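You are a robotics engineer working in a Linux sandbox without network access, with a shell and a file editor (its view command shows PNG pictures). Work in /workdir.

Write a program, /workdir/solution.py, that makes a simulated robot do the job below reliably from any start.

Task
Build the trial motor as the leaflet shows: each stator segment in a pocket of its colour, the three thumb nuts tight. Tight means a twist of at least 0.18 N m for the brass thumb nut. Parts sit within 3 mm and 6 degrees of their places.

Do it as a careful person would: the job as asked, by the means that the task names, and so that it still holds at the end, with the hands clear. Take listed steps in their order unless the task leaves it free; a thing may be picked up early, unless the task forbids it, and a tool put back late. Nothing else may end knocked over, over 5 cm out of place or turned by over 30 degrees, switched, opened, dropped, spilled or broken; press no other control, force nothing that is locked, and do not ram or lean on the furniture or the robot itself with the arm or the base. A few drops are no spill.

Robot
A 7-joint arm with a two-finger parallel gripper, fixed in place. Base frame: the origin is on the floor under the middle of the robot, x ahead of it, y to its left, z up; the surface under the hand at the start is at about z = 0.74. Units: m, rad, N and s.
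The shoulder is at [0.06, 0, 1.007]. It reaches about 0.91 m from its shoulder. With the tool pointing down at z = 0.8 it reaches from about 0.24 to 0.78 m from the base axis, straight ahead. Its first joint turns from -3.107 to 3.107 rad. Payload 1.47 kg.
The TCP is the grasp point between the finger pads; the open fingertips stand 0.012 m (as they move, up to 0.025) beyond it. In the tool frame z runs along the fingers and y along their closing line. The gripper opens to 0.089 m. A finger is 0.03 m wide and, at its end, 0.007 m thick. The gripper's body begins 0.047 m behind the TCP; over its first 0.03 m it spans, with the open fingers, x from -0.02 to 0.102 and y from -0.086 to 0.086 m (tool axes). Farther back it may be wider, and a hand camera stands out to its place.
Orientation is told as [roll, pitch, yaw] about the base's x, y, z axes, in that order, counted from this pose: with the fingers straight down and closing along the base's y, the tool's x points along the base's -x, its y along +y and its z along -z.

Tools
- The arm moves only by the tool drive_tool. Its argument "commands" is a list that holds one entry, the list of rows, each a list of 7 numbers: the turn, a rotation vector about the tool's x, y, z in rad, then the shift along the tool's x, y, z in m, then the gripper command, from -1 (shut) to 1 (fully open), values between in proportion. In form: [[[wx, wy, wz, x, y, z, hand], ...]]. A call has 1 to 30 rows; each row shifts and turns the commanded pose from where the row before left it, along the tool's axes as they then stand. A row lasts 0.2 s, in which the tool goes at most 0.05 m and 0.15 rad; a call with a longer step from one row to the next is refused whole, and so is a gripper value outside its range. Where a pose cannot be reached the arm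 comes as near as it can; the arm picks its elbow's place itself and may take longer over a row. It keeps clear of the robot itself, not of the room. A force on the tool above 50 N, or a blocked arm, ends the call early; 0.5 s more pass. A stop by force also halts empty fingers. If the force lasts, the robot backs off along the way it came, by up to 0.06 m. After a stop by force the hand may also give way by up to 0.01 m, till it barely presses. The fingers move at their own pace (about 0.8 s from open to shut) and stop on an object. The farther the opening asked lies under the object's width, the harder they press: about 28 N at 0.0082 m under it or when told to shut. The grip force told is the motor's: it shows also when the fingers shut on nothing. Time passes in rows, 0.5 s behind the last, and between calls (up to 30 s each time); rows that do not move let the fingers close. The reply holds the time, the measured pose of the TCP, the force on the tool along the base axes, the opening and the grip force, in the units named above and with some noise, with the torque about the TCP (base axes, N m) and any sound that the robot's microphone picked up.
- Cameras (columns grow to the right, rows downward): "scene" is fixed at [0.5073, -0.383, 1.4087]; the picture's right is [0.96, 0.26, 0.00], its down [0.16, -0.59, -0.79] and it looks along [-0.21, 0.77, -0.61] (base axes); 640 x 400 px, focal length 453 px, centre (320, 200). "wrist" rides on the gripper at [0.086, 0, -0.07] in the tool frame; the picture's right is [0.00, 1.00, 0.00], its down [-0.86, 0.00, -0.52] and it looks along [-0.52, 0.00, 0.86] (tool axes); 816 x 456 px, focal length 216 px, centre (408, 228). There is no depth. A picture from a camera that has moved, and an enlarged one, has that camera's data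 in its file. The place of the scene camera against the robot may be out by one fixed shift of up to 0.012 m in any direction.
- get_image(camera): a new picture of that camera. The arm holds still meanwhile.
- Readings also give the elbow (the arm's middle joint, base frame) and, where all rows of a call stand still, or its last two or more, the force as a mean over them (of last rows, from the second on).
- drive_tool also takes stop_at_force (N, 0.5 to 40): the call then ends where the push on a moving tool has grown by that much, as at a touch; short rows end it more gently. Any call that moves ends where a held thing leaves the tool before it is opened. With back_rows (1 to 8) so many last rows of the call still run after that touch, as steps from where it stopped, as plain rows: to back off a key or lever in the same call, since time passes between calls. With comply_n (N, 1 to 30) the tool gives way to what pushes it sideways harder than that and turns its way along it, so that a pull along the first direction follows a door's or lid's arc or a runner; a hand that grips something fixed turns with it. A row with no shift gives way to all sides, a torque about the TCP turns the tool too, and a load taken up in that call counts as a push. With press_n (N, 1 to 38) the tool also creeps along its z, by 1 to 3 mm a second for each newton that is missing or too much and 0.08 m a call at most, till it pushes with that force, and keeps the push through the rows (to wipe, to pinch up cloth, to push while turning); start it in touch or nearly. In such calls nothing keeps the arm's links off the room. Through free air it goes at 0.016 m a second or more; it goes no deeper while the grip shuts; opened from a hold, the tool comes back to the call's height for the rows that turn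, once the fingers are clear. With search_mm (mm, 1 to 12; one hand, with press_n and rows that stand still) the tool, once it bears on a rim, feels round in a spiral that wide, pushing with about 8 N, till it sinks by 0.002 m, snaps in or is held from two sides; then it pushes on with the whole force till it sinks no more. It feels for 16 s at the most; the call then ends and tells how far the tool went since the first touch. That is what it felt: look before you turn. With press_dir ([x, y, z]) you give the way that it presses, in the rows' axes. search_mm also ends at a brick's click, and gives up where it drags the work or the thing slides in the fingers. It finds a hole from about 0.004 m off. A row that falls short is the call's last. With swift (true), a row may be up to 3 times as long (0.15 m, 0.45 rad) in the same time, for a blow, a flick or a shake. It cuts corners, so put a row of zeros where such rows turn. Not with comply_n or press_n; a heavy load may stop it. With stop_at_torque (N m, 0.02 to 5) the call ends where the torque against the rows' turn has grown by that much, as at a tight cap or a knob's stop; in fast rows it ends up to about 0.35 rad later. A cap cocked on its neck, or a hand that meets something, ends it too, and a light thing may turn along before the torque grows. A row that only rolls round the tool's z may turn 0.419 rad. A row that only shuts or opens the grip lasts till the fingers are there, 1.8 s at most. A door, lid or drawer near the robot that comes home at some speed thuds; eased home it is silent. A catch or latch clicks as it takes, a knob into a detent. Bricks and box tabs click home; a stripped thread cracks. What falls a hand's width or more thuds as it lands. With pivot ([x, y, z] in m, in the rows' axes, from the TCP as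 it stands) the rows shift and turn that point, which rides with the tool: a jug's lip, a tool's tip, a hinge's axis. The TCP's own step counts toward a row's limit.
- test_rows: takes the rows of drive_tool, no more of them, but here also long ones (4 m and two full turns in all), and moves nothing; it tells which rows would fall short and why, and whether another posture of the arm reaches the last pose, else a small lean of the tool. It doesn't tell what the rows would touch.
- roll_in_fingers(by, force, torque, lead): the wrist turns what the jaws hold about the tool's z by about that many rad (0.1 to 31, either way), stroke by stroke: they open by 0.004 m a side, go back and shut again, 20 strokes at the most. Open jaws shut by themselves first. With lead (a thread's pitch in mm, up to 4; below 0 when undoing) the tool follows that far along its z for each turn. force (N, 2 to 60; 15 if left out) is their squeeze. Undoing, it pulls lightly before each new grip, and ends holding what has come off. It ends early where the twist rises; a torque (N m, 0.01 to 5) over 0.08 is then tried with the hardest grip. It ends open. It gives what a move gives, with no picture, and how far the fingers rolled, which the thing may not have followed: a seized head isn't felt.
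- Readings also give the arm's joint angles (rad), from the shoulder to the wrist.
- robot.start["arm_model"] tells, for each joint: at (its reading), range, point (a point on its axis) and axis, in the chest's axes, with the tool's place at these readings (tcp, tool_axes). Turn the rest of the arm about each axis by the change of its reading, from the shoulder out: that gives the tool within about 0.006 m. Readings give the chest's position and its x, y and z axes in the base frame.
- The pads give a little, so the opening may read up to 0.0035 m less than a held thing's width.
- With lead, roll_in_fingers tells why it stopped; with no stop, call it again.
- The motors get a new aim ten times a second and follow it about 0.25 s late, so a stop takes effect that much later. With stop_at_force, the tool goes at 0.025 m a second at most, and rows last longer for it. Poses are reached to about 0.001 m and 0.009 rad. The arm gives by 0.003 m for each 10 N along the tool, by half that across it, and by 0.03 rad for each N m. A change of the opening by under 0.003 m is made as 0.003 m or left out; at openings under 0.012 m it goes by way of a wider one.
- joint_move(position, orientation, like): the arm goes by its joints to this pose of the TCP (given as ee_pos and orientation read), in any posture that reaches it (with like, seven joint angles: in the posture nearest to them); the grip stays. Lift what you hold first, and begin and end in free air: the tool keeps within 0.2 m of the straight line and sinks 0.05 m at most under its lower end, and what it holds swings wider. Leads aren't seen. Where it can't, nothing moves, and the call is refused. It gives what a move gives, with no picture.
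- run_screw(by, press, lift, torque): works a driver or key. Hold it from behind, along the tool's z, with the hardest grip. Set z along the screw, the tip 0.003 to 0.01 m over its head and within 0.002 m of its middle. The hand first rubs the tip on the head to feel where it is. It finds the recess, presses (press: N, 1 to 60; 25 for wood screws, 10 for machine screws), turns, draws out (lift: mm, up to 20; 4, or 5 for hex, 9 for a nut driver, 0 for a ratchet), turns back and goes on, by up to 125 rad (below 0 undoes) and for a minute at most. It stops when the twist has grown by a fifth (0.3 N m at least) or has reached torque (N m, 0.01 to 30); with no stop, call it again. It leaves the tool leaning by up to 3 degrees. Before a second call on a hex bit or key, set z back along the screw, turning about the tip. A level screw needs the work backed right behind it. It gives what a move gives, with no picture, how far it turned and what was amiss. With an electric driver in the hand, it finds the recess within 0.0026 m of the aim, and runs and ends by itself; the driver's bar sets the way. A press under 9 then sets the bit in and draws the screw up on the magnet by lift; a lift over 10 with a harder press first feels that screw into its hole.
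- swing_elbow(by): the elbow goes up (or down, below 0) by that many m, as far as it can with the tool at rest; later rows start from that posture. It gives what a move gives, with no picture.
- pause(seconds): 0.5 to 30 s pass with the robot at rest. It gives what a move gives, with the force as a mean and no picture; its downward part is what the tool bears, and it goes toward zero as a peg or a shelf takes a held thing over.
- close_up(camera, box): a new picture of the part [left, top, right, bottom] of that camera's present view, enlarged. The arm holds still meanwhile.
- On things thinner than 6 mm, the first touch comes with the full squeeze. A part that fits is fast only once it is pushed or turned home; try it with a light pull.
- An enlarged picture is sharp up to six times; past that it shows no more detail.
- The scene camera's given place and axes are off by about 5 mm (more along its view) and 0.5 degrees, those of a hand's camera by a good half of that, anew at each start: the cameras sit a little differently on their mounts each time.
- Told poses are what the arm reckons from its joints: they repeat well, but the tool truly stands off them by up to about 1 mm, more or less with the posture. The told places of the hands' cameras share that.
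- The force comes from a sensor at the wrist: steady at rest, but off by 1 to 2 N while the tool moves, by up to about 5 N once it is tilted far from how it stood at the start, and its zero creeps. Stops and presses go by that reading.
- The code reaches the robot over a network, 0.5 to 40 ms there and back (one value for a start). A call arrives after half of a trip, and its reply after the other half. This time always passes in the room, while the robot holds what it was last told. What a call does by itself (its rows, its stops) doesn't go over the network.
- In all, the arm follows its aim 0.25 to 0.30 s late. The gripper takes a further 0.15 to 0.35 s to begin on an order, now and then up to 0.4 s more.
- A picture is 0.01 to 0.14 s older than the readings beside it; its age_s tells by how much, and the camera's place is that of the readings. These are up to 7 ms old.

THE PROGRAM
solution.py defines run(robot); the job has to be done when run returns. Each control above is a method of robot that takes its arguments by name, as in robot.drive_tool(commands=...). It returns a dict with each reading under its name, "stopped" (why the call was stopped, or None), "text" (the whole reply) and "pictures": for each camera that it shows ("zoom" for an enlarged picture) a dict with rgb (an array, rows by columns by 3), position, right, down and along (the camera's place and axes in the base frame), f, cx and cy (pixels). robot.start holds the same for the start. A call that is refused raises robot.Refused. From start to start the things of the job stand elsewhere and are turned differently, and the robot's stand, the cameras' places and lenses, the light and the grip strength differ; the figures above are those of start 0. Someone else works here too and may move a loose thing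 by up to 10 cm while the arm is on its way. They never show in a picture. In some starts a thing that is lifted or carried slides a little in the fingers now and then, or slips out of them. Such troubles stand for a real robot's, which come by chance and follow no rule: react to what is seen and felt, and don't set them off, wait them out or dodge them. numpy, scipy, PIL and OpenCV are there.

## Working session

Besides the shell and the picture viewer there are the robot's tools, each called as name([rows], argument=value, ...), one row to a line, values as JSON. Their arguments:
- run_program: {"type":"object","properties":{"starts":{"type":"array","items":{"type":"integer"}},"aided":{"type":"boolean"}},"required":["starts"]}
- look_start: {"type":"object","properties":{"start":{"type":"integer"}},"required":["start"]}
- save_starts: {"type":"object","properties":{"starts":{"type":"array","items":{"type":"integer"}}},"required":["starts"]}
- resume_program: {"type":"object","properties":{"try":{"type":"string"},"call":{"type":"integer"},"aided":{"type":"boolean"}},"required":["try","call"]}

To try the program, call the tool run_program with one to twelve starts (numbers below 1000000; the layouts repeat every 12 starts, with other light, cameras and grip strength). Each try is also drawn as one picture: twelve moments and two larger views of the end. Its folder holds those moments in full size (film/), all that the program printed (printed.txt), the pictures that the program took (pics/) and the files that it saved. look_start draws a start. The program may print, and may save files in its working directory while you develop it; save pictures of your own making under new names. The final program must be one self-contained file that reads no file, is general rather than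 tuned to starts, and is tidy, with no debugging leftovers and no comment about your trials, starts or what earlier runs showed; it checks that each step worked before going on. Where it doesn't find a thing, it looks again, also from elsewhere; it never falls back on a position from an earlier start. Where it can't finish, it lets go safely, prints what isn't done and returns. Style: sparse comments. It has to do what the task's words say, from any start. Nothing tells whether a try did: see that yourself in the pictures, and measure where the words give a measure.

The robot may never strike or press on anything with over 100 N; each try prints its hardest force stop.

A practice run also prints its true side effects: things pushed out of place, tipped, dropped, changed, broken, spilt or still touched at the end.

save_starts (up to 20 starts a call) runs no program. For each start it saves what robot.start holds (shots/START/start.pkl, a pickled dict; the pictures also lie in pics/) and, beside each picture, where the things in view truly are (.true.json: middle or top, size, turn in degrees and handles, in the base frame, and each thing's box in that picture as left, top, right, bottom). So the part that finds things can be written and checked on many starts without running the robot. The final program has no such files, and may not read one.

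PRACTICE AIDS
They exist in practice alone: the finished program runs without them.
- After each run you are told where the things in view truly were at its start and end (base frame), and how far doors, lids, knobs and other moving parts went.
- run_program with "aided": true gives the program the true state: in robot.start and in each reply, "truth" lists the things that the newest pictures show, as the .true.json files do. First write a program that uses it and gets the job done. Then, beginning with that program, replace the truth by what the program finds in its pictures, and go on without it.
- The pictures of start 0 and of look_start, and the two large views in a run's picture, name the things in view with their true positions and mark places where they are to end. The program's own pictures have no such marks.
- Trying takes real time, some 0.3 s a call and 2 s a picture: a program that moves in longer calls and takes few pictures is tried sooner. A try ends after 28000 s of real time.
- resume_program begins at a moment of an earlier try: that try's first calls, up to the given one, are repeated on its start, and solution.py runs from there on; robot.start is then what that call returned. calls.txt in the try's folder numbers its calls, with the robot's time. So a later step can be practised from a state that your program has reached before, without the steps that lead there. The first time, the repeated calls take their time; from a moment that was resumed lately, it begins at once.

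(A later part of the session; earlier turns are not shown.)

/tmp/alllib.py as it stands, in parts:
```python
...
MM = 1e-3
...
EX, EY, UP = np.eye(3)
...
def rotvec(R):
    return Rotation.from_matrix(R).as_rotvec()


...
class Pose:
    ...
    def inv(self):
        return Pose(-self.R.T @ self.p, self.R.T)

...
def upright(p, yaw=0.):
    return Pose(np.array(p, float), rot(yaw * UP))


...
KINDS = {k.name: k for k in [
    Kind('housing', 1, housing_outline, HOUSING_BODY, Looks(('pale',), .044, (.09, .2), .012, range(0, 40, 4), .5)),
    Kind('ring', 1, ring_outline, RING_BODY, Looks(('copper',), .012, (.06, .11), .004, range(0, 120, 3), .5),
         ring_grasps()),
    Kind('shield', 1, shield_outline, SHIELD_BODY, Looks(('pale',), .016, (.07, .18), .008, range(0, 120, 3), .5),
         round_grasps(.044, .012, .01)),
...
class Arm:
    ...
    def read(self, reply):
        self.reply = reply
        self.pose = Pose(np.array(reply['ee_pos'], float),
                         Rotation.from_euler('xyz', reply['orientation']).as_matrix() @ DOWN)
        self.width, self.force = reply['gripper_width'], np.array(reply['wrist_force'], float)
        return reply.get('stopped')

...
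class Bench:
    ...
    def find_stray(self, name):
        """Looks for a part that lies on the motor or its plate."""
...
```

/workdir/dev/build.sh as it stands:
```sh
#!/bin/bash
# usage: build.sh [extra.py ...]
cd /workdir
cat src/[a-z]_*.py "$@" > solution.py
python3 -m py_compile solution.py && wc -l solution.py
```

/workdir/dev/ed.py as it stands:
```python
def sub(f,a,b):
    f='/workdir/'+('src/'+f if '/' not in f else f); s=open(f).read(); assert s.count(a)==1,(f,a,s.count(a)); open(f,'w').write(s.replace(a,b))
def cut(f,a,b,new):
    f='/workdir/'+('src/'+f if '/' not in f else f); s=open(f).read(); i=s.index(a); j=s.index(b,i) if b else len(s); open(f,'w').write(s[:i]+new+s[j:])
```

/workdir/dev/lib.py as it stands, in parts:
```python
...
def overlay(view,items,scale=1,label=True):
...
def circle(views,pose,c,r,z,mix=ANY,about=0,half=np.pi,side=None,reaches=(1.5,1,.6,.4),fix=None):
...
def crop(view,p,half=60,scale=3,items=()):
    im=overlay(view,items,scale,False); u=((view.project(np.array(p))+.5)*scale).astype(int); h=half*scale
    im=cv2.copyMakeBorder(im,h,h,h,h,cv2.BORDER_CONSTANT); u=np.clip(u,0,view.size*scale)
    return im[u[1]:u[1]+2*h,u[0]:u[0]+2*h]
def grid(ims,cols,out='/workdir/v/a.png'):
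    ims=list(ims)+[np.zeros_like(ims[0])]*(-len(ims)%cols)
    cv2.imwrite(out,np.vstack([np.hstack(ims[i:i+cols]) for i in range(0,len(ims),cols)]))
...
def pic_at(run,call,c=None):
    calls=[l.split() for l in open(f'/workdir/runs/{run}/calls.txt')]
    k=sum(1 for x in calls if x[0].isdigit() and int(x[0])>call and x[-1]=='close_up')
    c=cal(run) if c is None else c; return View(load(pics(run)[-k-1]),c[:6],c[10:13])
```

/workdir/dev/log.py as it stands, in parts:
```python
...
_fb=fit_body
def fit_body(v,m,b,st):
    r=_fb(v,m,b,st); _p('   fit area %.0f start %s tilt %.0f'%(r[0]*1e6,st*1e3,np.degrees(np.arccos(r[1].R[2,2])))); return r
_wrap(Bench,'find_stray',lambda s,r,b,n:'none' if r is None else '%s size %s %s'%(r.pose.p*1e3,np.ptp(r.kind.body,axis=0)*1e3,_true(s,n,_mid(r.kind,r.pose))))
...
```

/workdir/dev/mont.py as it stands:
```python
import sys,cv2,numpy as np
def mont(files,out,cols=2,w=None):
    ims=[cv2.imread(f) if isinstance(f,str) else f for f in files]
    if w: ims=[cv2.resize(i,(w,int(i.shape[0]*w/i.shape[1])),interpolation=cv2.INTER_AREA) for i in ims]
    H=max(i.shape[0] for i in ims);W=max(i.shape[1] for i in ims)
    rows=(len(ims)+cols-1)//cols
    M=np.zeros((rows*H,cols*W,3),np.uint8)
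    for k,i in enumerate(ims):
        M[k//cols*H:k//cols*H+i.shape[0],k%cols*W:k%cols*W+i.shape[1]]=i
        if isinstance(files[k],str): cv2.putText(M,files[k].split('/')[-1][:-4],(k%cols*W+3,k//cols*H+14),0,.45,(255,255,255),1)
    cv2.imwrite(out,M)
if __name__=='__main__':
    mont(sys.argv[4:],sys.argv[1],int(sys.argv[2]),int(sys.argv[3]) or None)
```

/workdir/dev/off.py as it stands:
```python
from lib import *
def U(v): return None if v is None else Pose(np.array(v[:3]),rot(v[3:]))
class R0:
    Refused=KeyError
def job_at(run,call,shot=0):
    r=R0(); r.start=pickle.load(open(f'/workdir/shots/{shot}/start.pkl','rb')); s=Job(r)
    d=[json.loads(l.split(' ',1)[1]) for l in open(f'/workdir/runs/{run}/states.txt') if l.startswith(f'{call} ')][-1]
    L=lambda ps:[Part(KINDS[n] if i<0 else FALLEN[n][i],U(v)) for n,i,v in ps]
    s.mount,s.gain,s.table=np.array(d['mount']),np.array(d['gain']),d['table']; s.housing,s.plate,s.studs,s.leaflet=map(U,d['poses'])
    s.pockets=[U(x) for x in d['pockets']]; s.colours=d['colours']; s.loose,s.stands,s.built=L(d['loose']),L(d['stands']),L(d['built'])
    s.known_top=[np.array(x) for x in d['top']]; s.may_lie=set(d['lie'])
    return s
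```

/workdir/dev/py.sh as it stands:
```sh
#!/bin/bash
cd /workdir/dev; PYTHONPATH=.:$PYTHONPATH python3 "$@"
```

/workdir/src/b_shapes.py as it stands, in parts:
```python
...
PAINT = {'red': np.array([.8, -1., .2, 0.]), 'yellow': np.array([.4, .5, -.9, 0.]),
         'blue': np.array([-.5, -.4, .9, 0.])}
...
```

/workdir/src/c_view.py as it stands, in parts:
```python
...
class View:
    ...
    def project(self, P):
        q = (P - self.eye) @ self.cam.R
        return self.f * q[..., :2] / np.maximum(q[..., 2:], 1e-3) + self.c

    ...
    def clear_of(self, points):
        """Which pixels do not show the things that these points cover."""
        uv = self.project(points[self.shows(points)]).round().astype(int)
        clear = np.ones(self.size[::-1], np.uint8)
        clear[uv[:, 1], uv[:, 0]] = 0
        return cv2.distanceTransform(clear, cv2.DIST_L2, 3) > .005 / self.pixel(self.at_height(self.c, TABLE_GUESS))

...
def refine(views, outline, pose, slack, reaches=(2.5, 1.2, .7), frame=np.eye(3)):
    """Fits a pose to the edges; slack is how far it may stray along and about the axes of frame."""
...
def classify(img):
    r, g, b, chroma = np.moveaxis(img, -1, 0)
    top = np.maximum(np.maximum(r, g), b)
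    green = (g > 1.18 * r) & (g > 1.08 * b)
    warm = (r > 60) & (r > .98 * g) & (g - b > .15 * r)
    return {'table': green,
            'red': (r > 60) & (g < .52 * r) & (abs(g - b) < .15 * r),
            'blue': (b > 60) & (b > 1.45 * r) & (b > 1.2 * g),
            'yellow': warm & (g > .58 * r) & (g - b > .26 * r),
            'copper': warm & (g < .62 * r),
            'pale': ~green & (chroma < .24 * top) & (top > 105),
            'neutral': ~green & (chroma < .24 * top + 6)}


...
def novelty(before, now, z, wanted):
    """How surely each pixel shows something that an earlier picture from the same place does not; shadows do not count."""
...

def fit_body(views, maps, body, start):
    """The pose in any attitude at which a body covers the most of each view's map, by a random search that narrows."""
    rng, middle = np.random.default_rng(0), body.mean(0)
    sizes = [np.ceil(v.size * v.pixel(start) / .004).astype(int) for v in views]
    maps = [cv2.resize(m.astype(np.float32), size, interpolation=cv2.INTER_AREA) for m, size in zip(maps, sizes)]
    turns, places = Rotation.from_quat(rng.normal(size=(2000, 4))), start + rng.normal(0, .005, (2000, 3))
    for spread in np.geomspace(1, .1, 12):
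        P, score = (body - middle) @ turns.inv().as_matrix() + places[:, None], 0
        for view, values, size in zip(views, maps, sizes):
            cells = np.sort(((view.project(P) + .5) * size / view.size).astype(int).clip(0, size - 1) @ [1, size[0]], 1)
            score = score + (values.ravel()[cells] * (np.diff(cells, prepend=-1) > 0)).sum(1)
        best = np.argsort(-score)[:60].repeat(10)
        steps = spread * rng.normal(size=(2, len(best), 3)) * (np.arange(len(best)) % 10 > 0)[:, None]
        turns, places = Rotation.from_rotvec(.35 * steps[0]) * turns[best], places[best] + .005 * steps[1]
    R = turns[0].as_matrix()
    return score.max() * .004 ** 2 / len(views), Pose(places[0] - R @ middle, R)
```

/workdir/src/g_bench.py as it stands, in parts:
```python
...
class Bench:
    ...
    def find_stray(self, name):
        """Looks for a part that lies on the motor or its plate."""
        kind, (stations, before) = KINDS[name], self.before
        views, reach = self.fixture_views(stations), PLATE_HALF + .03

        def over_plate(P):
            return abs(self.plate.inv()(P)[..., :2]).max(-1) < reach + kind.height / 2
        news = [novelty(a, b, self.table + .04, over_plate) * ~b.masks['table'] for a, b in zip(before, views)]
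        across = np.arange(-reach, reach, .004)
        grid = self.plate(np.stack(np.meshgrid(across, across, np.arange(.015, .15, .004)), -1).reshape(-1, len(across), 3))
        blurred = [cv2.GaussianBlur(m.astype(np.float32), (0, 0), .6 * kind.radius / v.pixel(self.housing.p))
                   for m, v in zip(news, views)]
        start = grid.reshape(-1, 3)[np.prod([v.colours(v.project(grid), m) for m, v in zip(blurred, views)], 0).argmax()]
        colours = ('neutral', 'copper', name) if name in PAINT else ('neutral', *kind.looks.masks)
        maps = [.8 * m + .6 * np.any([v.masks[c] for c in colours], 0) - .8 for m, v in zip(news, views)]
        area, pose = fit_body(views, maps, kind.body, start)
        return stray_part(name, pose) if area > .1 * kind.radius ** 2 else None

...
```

```bash
cd /workdir; cat > dev/t2.py <<'E'
from off import *
run='050_start1044'
s=job_at(run,469,0)
seat=upright(s.housing.p+.02*UP,0)
ims=[]
for c in (477+1,483,500,502,542):
    v=pic_at(run,c)
    k=KINDS['rotor']
    sc,pose=refine([v],k.outline,seat,(.003,.003,.003,.05,.05,.02),(4,2.5,1.2,.7))
    print(c,sc,(pose.p-seat.p)*1e3,np.degrees(rotvec(pose.R)),v.eye)
    ims.append(crop(v,seat([0,0,.06]),110,2,[(k.outline,seat,'')] if c!=478 else []))
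grid(ims[1:],2)
E
dev/py.sh t2.py
```

```text
478 0.13414634146341464 [0.35 1.31 0.7 ] [ 0.17 -0.57  0.  ] [0.23 0.5  1.01]
483 0.23170731707317074 [-0.23  0.11  2.73] [-1.24 -1.58  0.  ] [0.23 0.5  1.01]
500 0.14814814814814814 [-1.95  3.55  1.68] [ 1.52  1.07 -0.  ] [0.26 0.41 1.04]
502 0.2345679012345679 [-1.28  4.73  1.63] [2.43 0.64 0.  ] [0.35 0.49 1.04]
542 0.9390243902439024 [-0.28 -0.28 -1.44] [0.03 0.39 0.  ] [0.31 0.55 1.02]
```

View /workdir/v/a.png

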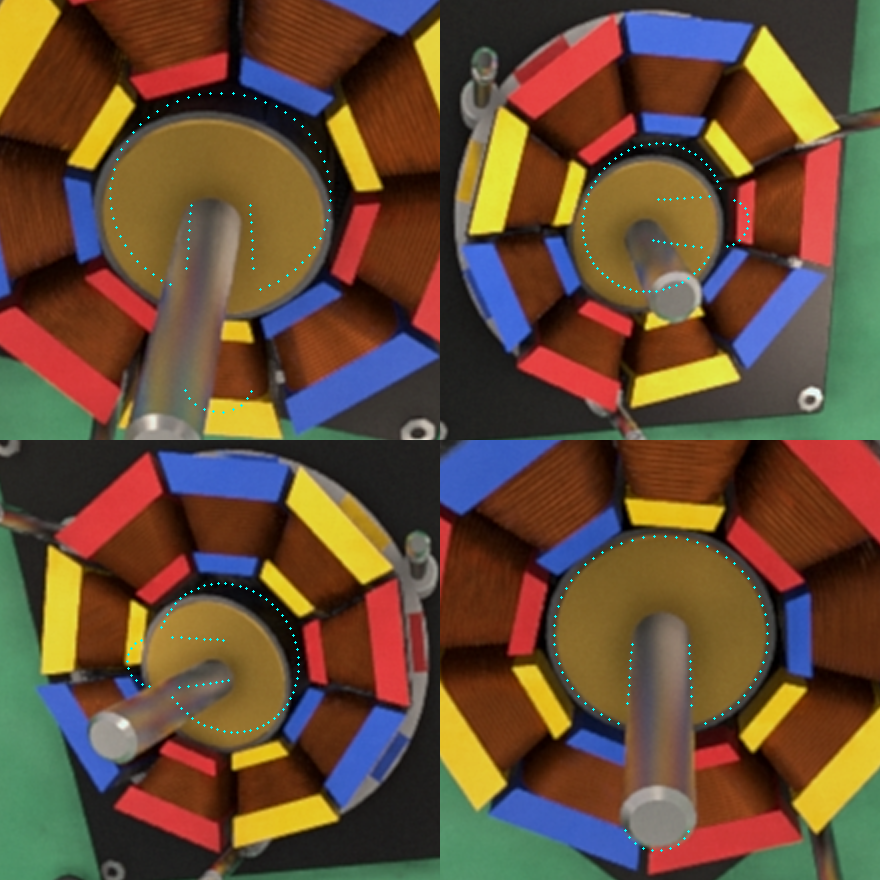

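```bash
cd /workdir; for d in runs/04[3-8]_* runs/050_*; do echo "$(basename $d) $(awk '/---- rotor/{f=1} /---- ring/{f=0} f' $d/log.txt | grep -E "foot|inspect|press proud" | head -3 | sed 's/^#[0-9]* t[0-9]* //' | tr '\n' '|') B1: $(awk '/---- red/{exit} {print}' $d/log.txt | grep "press proud" | tail -1 | sed 's/.*proud//')"; done | cut -c1-150
```

```text
043_start1000 foot 21.1 F[ 0.3  0.8 -4.1]|inspect rotor 0.87 high -1.0 | B1:  -0.8
043_start1001 foot 20.2 F[ 0.3 -1.  -3.5]|inspect rotor 0.93 high -2.2 |press proud -0.2| B1:  0.1
043_start1002 foot 23.1 F[ 0.4 -0.9 -0.6]|inspect rotor 0.85 high -1.6 | B1:  0.1
043_start1003 foot 20.0 F[-0.1  0.2 -4.7]|inspect rotor 0.95 high -2.0 |press proud -0.2| B1:  0.1
043_start1004 foot 19.9 F[ 0.   0.1 -3.7]|inspect rotor 0.96 high -1.1 | B1:  0.2
043_start1005 foot 21.8 F[ 0.2 -0.3 -0.8]|inspect rotor 0.95 high -2.0 |press proud -0.6| B1:  -0.6
044_start1001  B1: 
045_start1006 foot 20.6 F[ 0.1 -0.9 -3.9]|inspect rotor 0.91 high -1.4 | B1:  0.0
045_start1007 foot 21.3 F[ 0.5 -0.8 -2.6]|inspect rotor 0.95 high -1.6 | B1:  -0.1
045_start1008  B1:  -1.9
045_start1009  B1:  -0.1
045_start1010 foot 20.0 F[ 0.3  0.7 -4. ]|inspect rotor 0.92 high -1.8 | B1:  -0.1
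045_start1011 foot 22.2 F[-0.1  0.7 -0.1]|inspect rotor 0.95 high -0.8 | B1:  -1.1
046_start1008 foot 21.7 F[ 0.5  0.4 -0.4]|inspect rotor 0.77 high -3.0 |press proud -0.1| B1:  0.1
046_start1009  B1:  0.2
046_start1012 foot 20.5 F[ 1.6 -0.3 -2.3]|inspect rotor 0.93 high -1.5 | B1:  0.2
046_start1013 foot 22.1 F[-0.9  0.5 -4.6]|inspect rotor 0.93 high -3.0 |press proud -0.1| B1:  0.0
046_start1014 foot 21.3 F[ 0.3 -0.6 -1.6]|inspect rotor 0.74 high -0.9 | B1:  0.1
046_start1015 foot 21.1 F[-0.2  1.2  0.1]|inspect rotor 0.94 high -2.0 |press proud 0.0| B1:  0.0
046_start1016 foot 20.0 F[-0.3 -0.2 -3.7]|inspect rotor 0.82 high -1.4 | B1:  -0.1
046_start1017 foot 19.8 F[-0.2 -0.4 -3.1]|inspect rotor 0.93 high -1.5 | B1:  0.0
047_start1009 foot 21.5 F[ 0.4 -0.9 -5.4]|inspect rotor 0.90 high -1.6 | B1:  -0.3
047_start1018 foot 22.6 F[ 0.2 -0.4 -1.1]|inspect rotor 0.95 high -2.8 |press proud -5.7| B1:  -0.2
047_start1019 foot 21.0 F[ 0.9  1.1 -4.4]|inspect rotor 0.87 high -2.0 |press proud 0.1| B1:  0.4
047_start1020 foot 20.0 F[ 0.3 -0.1 -4.9]|inspect rotor 0.88 high -1.0 | B1:  0.2
047_start1021 foot 21.2 F[-0.1  0.7 -4.8]|inspect rotor 0.94 high -1.8 | B1:  0.1
047_start1022 foot 19.8 F[-0.1  0.  -3.2]|inspect rotor 0.91 high -1.2 | B1:  0.1
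047_start1023 foot 19.8 F[-0.4  0.8 -4.9]|inspect rotor 0.88 high -1.4 | B1:  0.3
047_start1024 foot 19.8 F[-0.1 -0.5 -3.8]|inspect rotor 0.90 high -1.2 | B1:  0.2
048_start1025 foot 35.7 F[ 1.5 -2.2 -4.3]|foot 51.2 F[ 1.2 -1.5 -1. ]|foot 44.3 F[ 1.4 -1.  -2.4]| B1:  0.2
048_start1026 foot 21.8 F[ 0.   0.4 -4.6]|inspect rotor 0.96 high -2.1 | B1:  0.2
048_start1027 foot 20.5 F[-0.8  0.7 -1. ]|inspect rotor 0.95 high -2.4 | B1:  -0.1
048_start1028 foot 19.6 F[-0.6  0.1 -4.2]|inspect rotor 0.91 high -2.1 | B1:  0.1
048_start1029 foot 20.1 F[-0.3  0.3 -0.9]|inspect rotor 0.88 high -1.2 | B1:  0.0
048_start1030 foot 21.1 F[ 0.7 -0.2 -5.1]|inspect rotor 0.93 high -1.6 | B1:  0.3
048_start1031 foot 20.9 F[-0.2 -1.1 -5.4]|inspect rotor 0.94 high -1.9 | B1:  0.1
048_start1032 foot 20.0 F[ 0.4  0.  -4. ]|inspect rotor 0.89 high -2.3 | B1:  0.0
050_start1033 foot 22.7 F[-0.7  0.  -1.4]|inspect rotor 0.96 high -2.2 | B1:  0.0
050_start1034 foot 19.8 F[ 0.  -0.1 -4.1]|inspect rotor 0.96 high -1.1 | B1:  -0.1
050_start1035 foot 20.5 F[ 0.4  0.4 -0.7]|inspect rotor 0.88 high -1.6 | B1:  -0.3
050_start1036 foot 19.9 F[ 1.2  1.  -4.4]|inspect rotor 0.94 high -2.7 | B1:  -0.2
050_start1037 foot 38.7 F[ 0.7  0.9 -4. ]|foot 38.4 F[ 1.   0.6 -3.8]|foot 38.8 F[ 0.4  0.8 -3.4]| B1:  0.3
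050_start1038 foot 21.0 F[-0.6  3.3 -3.3]|inspect rotor 0.95 high -1.7 | B1:  0.3
050_start1039 foot 20.0 F[ 0.2 -0.5 -2.9]|inspect rotor 0.94 high -0.8 | B1:  0.1
050_start1040 foot 19.8 F[ 0.2  0.3 -4.3]|inspect rotor 0.89 high -1.7 | B1:  0.1
050_start1041 foot 19.9 F[-0.4  0.1 -2.5]|inspect rotor 0.94 high -1.4 | B1:  0.2
050_start1042 foot 22.7 F[ 0.4  0.9 -1.4]|inspect rotor 0.89 high -0.9 | B1:  -0.1
050_start1043 foot 21.3 F[ 0.8 -0.2 -5.1]|inspect rotor 0.81 high -2.1 | B1:  0.6
050_start1044 foot 20.2 F[-0.4  0.7 -0.1]|inspect rotor 0.26 high None |press proud -5.4| B1:  0.0
```

```bash
cd /workdir; ls dev/*.py | tr '\n' ' '; grep -l "novelty\|find_stray" dev/*.py; grep -h "find_stray \[" runs/04[3-8]_*/log.txt runs/050_*/log.txt /dev/null | wc -l; grep "find_stray \[" runs/04[3-8]_*/log.txt runs/050_*/log.txt | sed 's/runs.//; s/.log.txt//' | cut -c1-120; sed -n 80,110p dev/log.py
```

```text
dev/arm1.py dev/ba1.py dev/ba2.py dev/base0.py dev/drop.py dev/e1.py dev/e2.py dev/e3.py dev/e4.py dev/ed.py dev/leaf.py dev/lib.py dev/log.py dev/m1.py dev/m2.py dev/m3.py dev/mont.py dev/off.py dev/p0.py dev/p1.py dev/reach.py dev/shots.py dev/st.py dev/t1.py dev/t10.py dev/t11.py dev/t12.py dev/t13.py dev/t14.py dev/t15.py dev/t16.py dev/t17.py dev/t18.py dev/t19.py dev/t2.py dev/t20.py dev/t21.py dev/t22.py dev/t23.py dev/t24.py dev/t3.py dev/t4.py dev/t5.py dev/t6.py dev/t7.py dev/t8.py dev/t9.py dev/topple.py dev/vis0.py dev/x1.py dev/x2.py dev/e1.py
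dev/log.py
22
045_start1006:#186 t345 find_stray [415.  454.9 810.6] size [54.3 44.5 56.5] 
045_start1010:#241 t412 find_stray [636.3 238.2 720.7] size [52.1 57.6 58.2] 
046_start1014:#628 t1200 find_stray [470.1 375.4 738.9] size [28.3 22.6 28.1] 
046_start1017:#462 t803 find_stray [372.8 421.3 751.6] size [21.7 33.8 33.4] 
047_start1018:#376 t714 find_stray [339.2 537.2 750.9] size [36.9 42.  49. ] 
047_start1018:#508 t983 find_stray [454.6 448.2 761.9] size [ 57.2  53.5 114.1] 
047_start1019:#583 t1013 find_stray [348.9 525.2 731.5] size [35.7 31.6 35.2] 
047_start1021:#117 t224 find_stray [547.  170.7 756.3] size [40.7 56.  56.6] 
047_start1021:#137 t265 find_stray [547.3 175.1 749.3] size [55.4 42.9 57.6] 
048_start1025:#251 t446 find_stray [293.9 483.3 722.2] size [52.4 39.5 54.9] 
048_start1025:#266 t475 find_stray [294.5 479.6 723.4] size [52.7 44.8 56.9] 
050_start1040:#146 t260 find_stray [436.1 218.9 723.7] size [46.4 50.2 53.4] 
050_start1040:#161 t295 find_stray [438.3 220.8 724.5] size [47.3 52.3 54.6] 
050_start1040:#176 t330 find_stray [438.9 219.1 726.5] size [46.6 51.6 54.1] 
050_start1040:#193 t370 find_stray [431.2 212.8 727.1] size [44.2 45.9 53.7] 
050_start1040:#270 t534 find_stray [481.9 297.2 748.3] size [35.3 53.5 49.5] 
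050_start1041:#370 t649 find_stray [449.5 309.  804.6] size [128.9 133.9  26.5] 
050_start1041:#389 t693 find_stray [448.5 307.7 801.8] size [128.8 134.   23.5] 
050_start1044:#53 t120 find_stray [166.8 491.9 728. ] size [30.5 35.5 35.7] 
050_start1044:#82 t180 find_stray [250.7 512.8 744.4] size [20.3 33.2 33.3] 
050_start1044:#97 t208 find_stray [249.5 516.4 742.9] size [35.5 34.5 35.5] 
050_start1044:#502 t929 find_stray [305.5 443.7 716.5] size [ 48.1  50.  118.6] 
    d=STATE; L=lambda ps:[Part(KINDS[n] if i<0 else FALLEN[n][i],_U(v)) for n,i,v in ps]
    s.mount,s.gain,s.table=np.array(d['mount']),np.array(d['gain']),d['table']; s.housing,s.plate,s.studs,s.leaflet=map(_U,d['poses'])
    s.pockets=[_U(x) for x in d['pockets']]; s.colours=d['colours']; s.loose,s.stands,s.built=L(d['loose']),L(d['stands']),L(d['built'])
    s.known_top=[np.array(x) for x in d['top']]; s.may_lie=set(d['lie']); s.arm.asked=d['asked']; s.remember_fixture()
_mp=Job.mount_part
def _mount(s,fit):
    _dump(s); _p('#%d ---- %s'%(s.robot.n,fit.kind))
    if len(s.built)>=STOP_AFTER: raise SystemExit
    return _mp(s,fit)
Job.mount_part=_mount
STATE=None; STOP_AFTER=99; FIRST=0
_run=run
def run(robot):
    t=_time.process_time()
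    r=_R(robot); r.n=FIRST
    if STATE:
        r.start['pictures']['wrist']={'f':215.6,'cx':408.,'cy':228.}; Job.explore=_restore
    try: _run(r)
    except SystemExit: pass
    finally: _p('cpu %.0f'%(_time.process_time()-t))
```

```bash
cd /workdir; cat > dev/t3.py <<'E'
from off import *
import lib
cases=[('045_start1010',241),('048_start1025',251),('050_start1040',146),('050_start1040',270),('050_start1044',53),('047_start1019',583),('050_start1044',502),('047_start1018',508),('047_start1021',117),('050_start1041',370)]
def shots(run):
    calls=[l.split() for l in open(f'/workdir/runs/{run}/calls.txt')]
    return [int(x[0]) for x in calls if x[0].isdigit() and x[-1]=='close_up']
def case(run,call):
    L=open(f'/workdir/runs/{run}/log.txt').read()
    heads=[(int(a),b) for a,b in re.findall(r'#(\d+) ---- (\w+)',L) if int(a)<call]
    name=heads[-1][1]
    st=[json.loads(l.split(' ',1)[1]) | {'n':int(l.split()[0])} for l in open(f'/workdir/runs/{run}/states.txt')]
    nb=len([d for d in st if d['n']<call][-1]['built']); first=min(d['n'] for d in st if len(d['built'])==nb)
    s=job_at(run,heads[-1][0],0); sh=shots(run)
    two=lambda c:[pic_at(run,k) for k in [k for k in sh if k<=c][-2:]]
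    now=two(call); s.before=(None,two(first)); s.fixture_views=lambda st:now
    return s,name,now
if __name__=='__main__':
  ims=[]
  for run,call in cases:
    s,name,now=case(run,call)
    p=s.find_stray(name); P=p.points
    print(run,call,name,p.pose.p*1e3,np.ptp(P,axis=0)*1e3)
    row=[]
    for v in now:
        im=overlay(v,[],3)
        for u in (v.project(P)+.5)*3: cv2.circle(im,(int(u[0]),int(u[1])),0,(255,255,0),-1)
        u=((v.project(P.mean(0))+.5)*3).astype(int); h=150 if name in('rotor','ring') else 105
        im=cv2.copyMakeBorder(im,h,h,h,h,cv2.BORDER_CONSTANT); ims.append(cv2.resize(im[u[1]:u[1]+2*h,u[0]:u[0]+2*h],(220,220)))
  grid(ims,4)
E
dev/py.sh t3.py
```

```text
045_start1010 241 yellow [639.44 234.43 723.22] [43.62 53.58 57.79]Traceback (most recent call last):
  File "/workdir/dev/t3.py", line 28, in <module>
    im=cv2.copyMakeBorder(im,h,h,h,h,cv2.BORDER_CONSTANT); ims.append(cv2.resize(im[u[1]:u[1]+2*h,u[0]:u[0]+2*h],(220,220)))
                                                                      ~~~~~~~~~~^^^^^^^^^^^^^^^^^^^^^^^^^^^^^^^^^^^^^^^^^^^
cv2.error: OpenCV(4.12.0) /io/opencv/modules/imgproc/src/resize.cpp:4208: error: (-215:Assertion failed) !ssize.empty() in function 'resize'
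```

View /workdir/v/a.png

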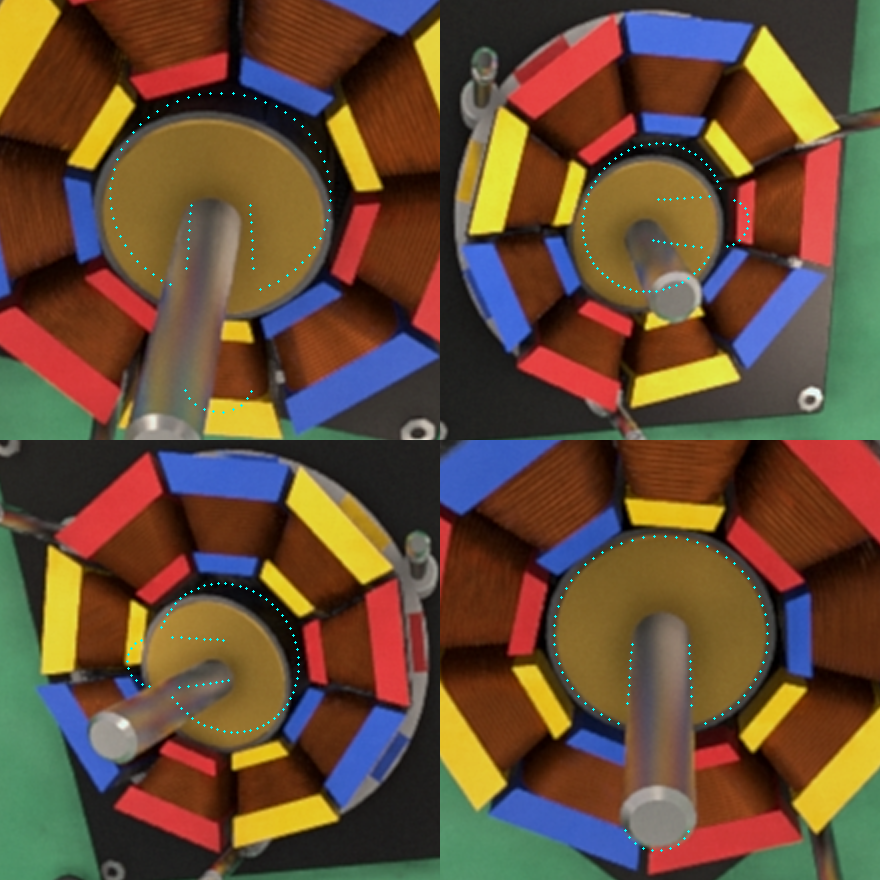

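```bash
cd /workdir; sed -i 's/u=((v.project(P.mean(0))+.5)\*3).astype(int);/u=np.clip(((v.project(P.mean(0))+.5)*3).astype(int),0,v.size*3);/' dev/t3.py; dev/py.sh t3.py
```

```text
045_start1010 241 yellow [639.44 234.43 723.22] [43.62 53.58 57.79]
048_start1025 251 yellow [286.89 486.23 714.65] [55.3  48.71 58.62]
050_start1040 146 red [435.31 219.83 722.28] [46.12 51.14 53.64]
050_start1040 270 yellow [485.35 285.37 756.68] [53.15 48.25 59.07]
050_start1044 53 bearing [167.52 491.65 729.09] [30.9  35.47 35.61]
047_start1019 583 bearing [348.16 525.12 728.18] [35.48 30.54 35.59]
050_start1044 502 rotor [306.28 442.21 766.21] [ 48.91  51.12 118.59]
047_start1018 508 rotor [453.83 446.63 762.47] [ 56.74  53.09 114.7 ]
047_start1021 117 red [545.53 169.98 752.5 ] [45.92 49.9  58.59]
050_start1041 370 ring [449.33 309.09 805.85] [129.13 133.51  30.11]
```

View /workdir/v/a.png

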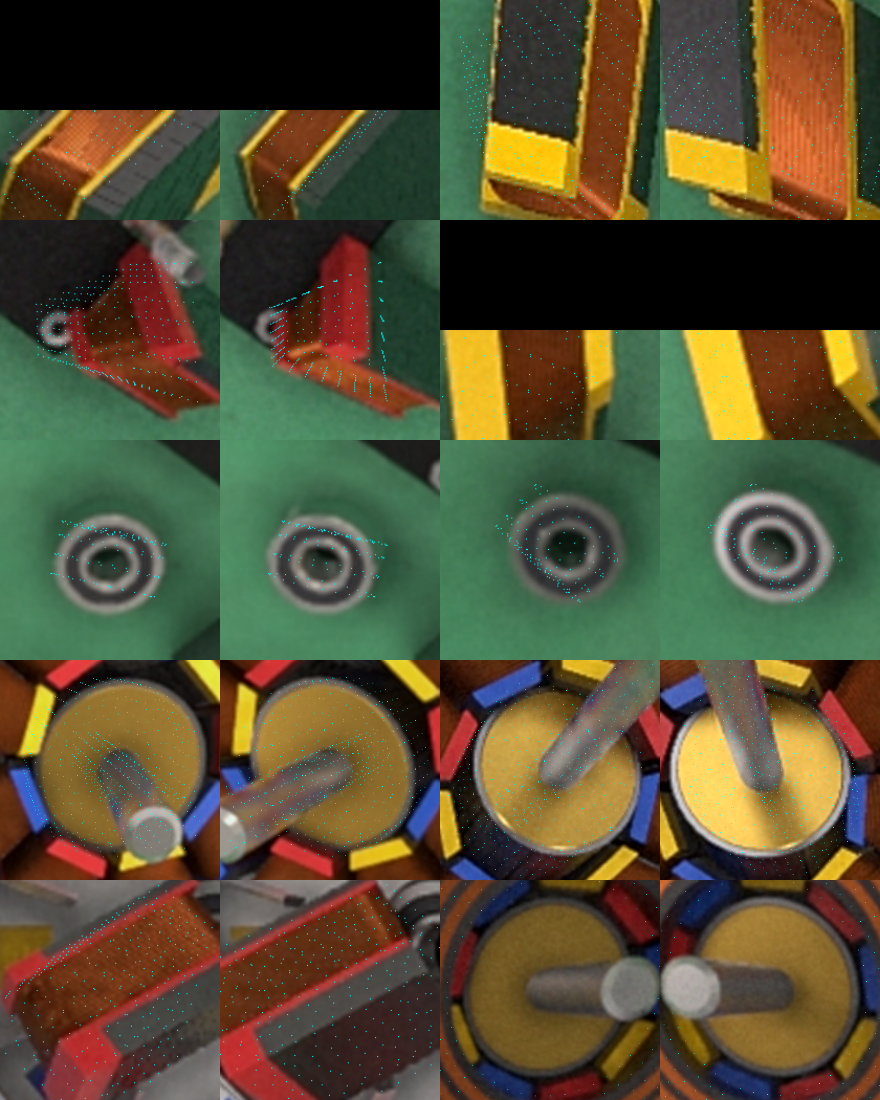

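```bash
cd /workdir; cat > dev/e1.py <<'E'
from ed import *
f='c_view.py'
sub(f,"def fit_body(views, maps, body, start):","def fit_body(views, maps, body, start, floor):")
sub(f,"""        P, score = (body - middle) @ turns.inv().as_matrix() + places[:, None], 0
""","""        P = (body - middle) @ turns.inv().as_matrix()
        places[:, 2] = np.maximum(places[:, 2], floor - P[..., 2].min(1))
        P, score = P + places[:, None], 0
""")
f='g_bench.py'
sub(f,"fit_body(views, maps, kind.body, start)","fit_body(views, maps, kind.body, start, self.table - MM)")
sub(f,"        news = [novelty(a, b, self.table + .04, over_plate) * ~b.masks['table'] for a, b in zip(before, views)]",
"""        known = np.vstack([p.points for p in self.loose if p.score > .78] + [np.zeros((0, 3))])
        news = [novelty(a, b, self.table + .04, over_plate) * ~b.masks['table'] * b.clear_of(known) for a, b in zip(before, views)]""")
sub(f,"< reach + kind.height / 2","< reach + kind.height")
sub('dev/log.py',"def fit_body(v,m,b,st):\n    r=_fb(v,m,b,st)","def fit_body(v,m,b,st,fl):\n    r=_fb(v,m,b,st,fl)")
E
dev/py.sh e1.py; sed -i 's/    p=s.find_stray(name); P=p.points/    s.loose=[]; p=s.find_stray(name); P=p.points/; s/h=150 if name in(.rotor.,.ring.) else 105/h=400 if name in("rotor","ring") else 200/; s/cv2.circle(im,(int(u\[0\]),int(u\[1\])),0,/cv2.circle(im,(int(u[0]),int(u[1])),1,/; s/(220,220)))/(220,220),interpolation=cv2.INTER_AREA))/' dev/t3.py;  dev/py.sh t3.py
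```

```text
045_start1010 241 yellow [634.04 226.91 740.23] [39.75 50.   54.94]
048_start1025 251 yellow [300.72 481.13 738.79] [55.23 54.58 58.92]
050_start1040 146 red [444.56 215.   739.71] [47.08 52.32 54.99]
050_start1040 270 yellow [485.35 285.37 756.68] [53.15 48.25 59.07]
050_start1044 53 bearing [171.55 489.87 739.26] [26.39 33.43 35.55]
047_start1019 583 bearing [348.8  519.85 739.29] [35.29 29.78 35.67]
050_start1044 502 rotor [306.25 444.46 761.54] [ 49.08  52.45 118.22]
047_start1018 508 rotor [454.45 447.32 761.58] [ 58.98  53.   114.01]
047_start1021 117 red [545.53 169.98 752.5 ] [45.92 49.9  58.59]
050_start1041 370 ring [449.33 309.09 805.85] [129.13 133.51  30.11]
```

View /workdir/v/a.png

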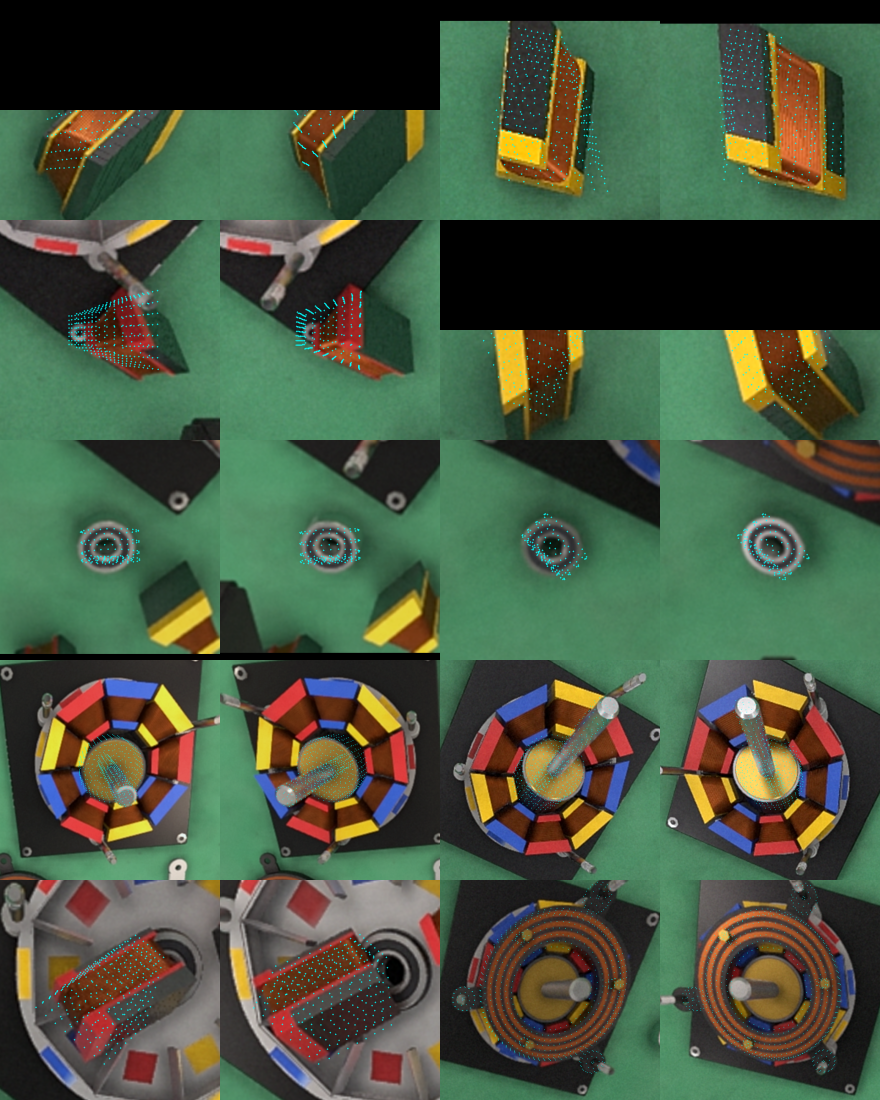

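```bash
cd /workdir; cat > dev/e1.py <<'E'
from ed import *
f='c_view.py'
sub(f,"    return {'table': green,","    return {'table': green, 'mirror': green & (g < 70),")
f='g_bench.py'
sub(f,"""        news = [novelty(a, b, self.table + .04, over_plate) * ~b.masks['table'] * b.clear_of(known) for a, b in zip(before, views)]""",
"""        news = [novelty(a, b, self.table + .04, over_plate) * (b.masks['mirror'] | ~b.masks['table']) * b.clear_of(known)
                for a, b in zip(before, views)]""")
sub(f,"('neutral', 'copper', name) if name in PAINT else ('neutral', *kind.looks.masks)","('neutral', 'mirror', 'copper', name) if name in PAINT else ('neutral', *kind.looks.masks)")
E
dev/py.sh e1.py;  dev/py.sh t3.py
```

```text
045_start1010 241 yellow [645.77 215.09 739.13] [41.68 44.95 48.99]
048_start1025 251 yellow [297.56 483.7  738.79] [57.24 52.57 54.94]
050_start1040 146 red [435.45 213.06 738.79] [55.72 45.8  55.29]
050_start1040 270 yellow [482.84 285.18 738.79] [32.65 54.07 50.19]
050_start1044 53 bearing [171.77 489.85 738.49] [27.25 33.82 35.65]
047_start1019 583 bearing [350.65 521.56 739.29] [35.56 32.   35.55]
050_start1044 502 rotor [306.25 444.46 761.54] [ 49.08  52.45 118.22]
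047_start1018 508 rotor [454.91 447.4  764.54] [ 55.4   53.12 114.91]
047_start1021 117 red [545.8  172.59 760.5 ] [41.76 56.81 56.13]
050_start1041 370 ring [449.96 309.75 804.61] [129.15 133.67  30.44]
```

View /workdir/v/a.png

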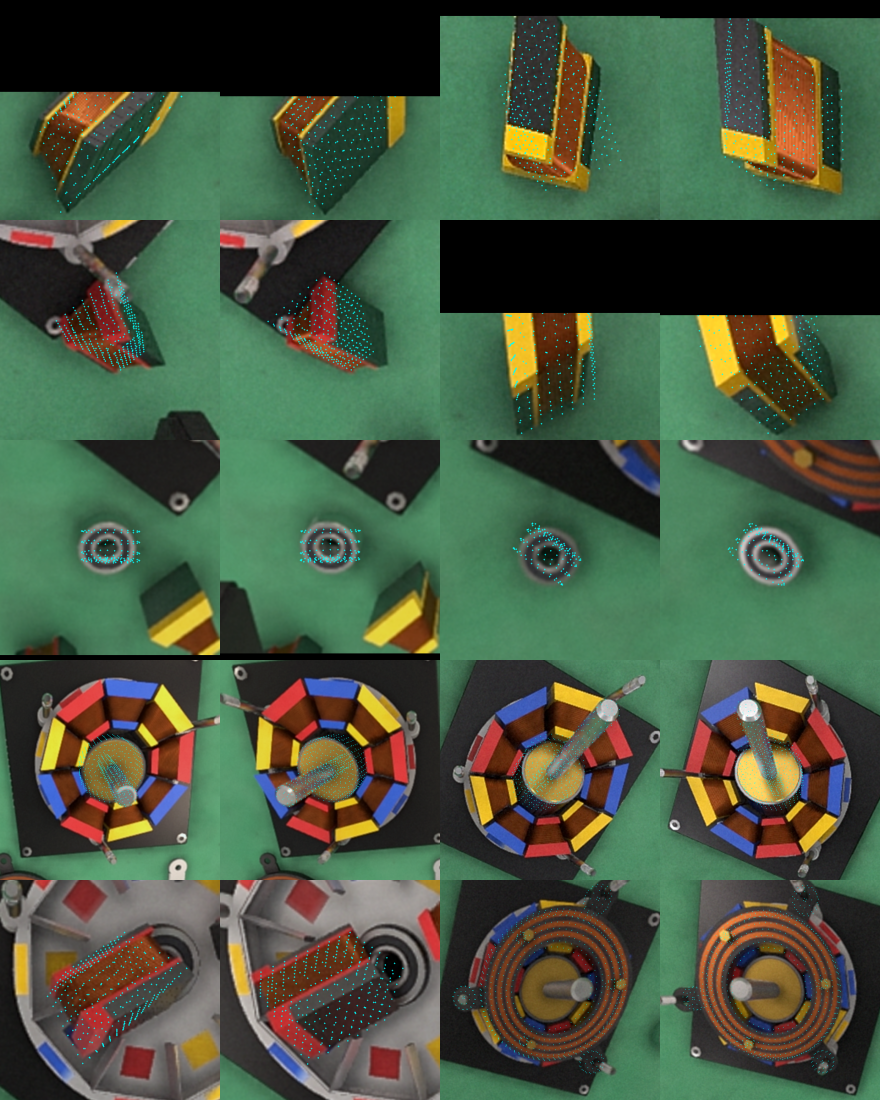

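```bash
cd /workdir; cat > dev/t4.py <<'E'
from t3 import *
import lib
ims=[]; n=0
fb=lib.fit_body; last=[]
def spy(*a):
    r=fb(*a); last.append(r[0]); return r
lib.fit_body=spy
for f in sorted(glob.glob('/workdir/runs/04[5-8]_*/log.txt')+glob.glob('/workdir/runs/050_*/log.txt')):
    run=f.split('/')[-2]
    for call in re.findall(r'#(\d+) t\d+ find_stray none',open(f).read())[:3]:
        s,name,now=case(run,int(call)); s.loose=[]; p=s.find_stray(name); n+=1
        if p is None:
            if last[-1]>.05*KINDS[name].radius**2: print('near',run,call,name,last[-1]/KINDS[name].radius**2)
            continue
        print(run,call,name,p.pose.p*1e3,'%.2f'%(last[-1]/KINDS[name].radius**2))
        v=now[0]; P=p.points; im=overlay(v,[],3)
        for u in (v.project(P)+.5)*3: cv2.circle(im,(int(u[0]),int(u[1])),1,(255,255,0),-1)
        u=np.clip(((v.project(P.mean(0))+.5)*3).astype(int),0,v.size*3); h=220
        im=cv2.copyMakeBorder(im,h,h,h,h,cv2.BORDER_CONSTANT); ims.append(cv2.resize(im[u[1]:u[1]+2*h,u[0]:u[0]+2*h],(200,200),interpolation=cv2.INTER_AREA))
print(n)
if ims: grid(ims,4)
E
dev/py.sh t4.py
```

```text
045_start1010 189 yellow [666.45 172.52 739.32] 0.55
050_start1040 285 yellow [473.1  289.72 746.02] 0.29
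near 050_start1044 328 yellow 0.08563098058633375
46
```

```bash
cd /workdir; dev/build.sh dev/log.py; cp -r src dev/old/src12
```

```text
2057 solution.py
```

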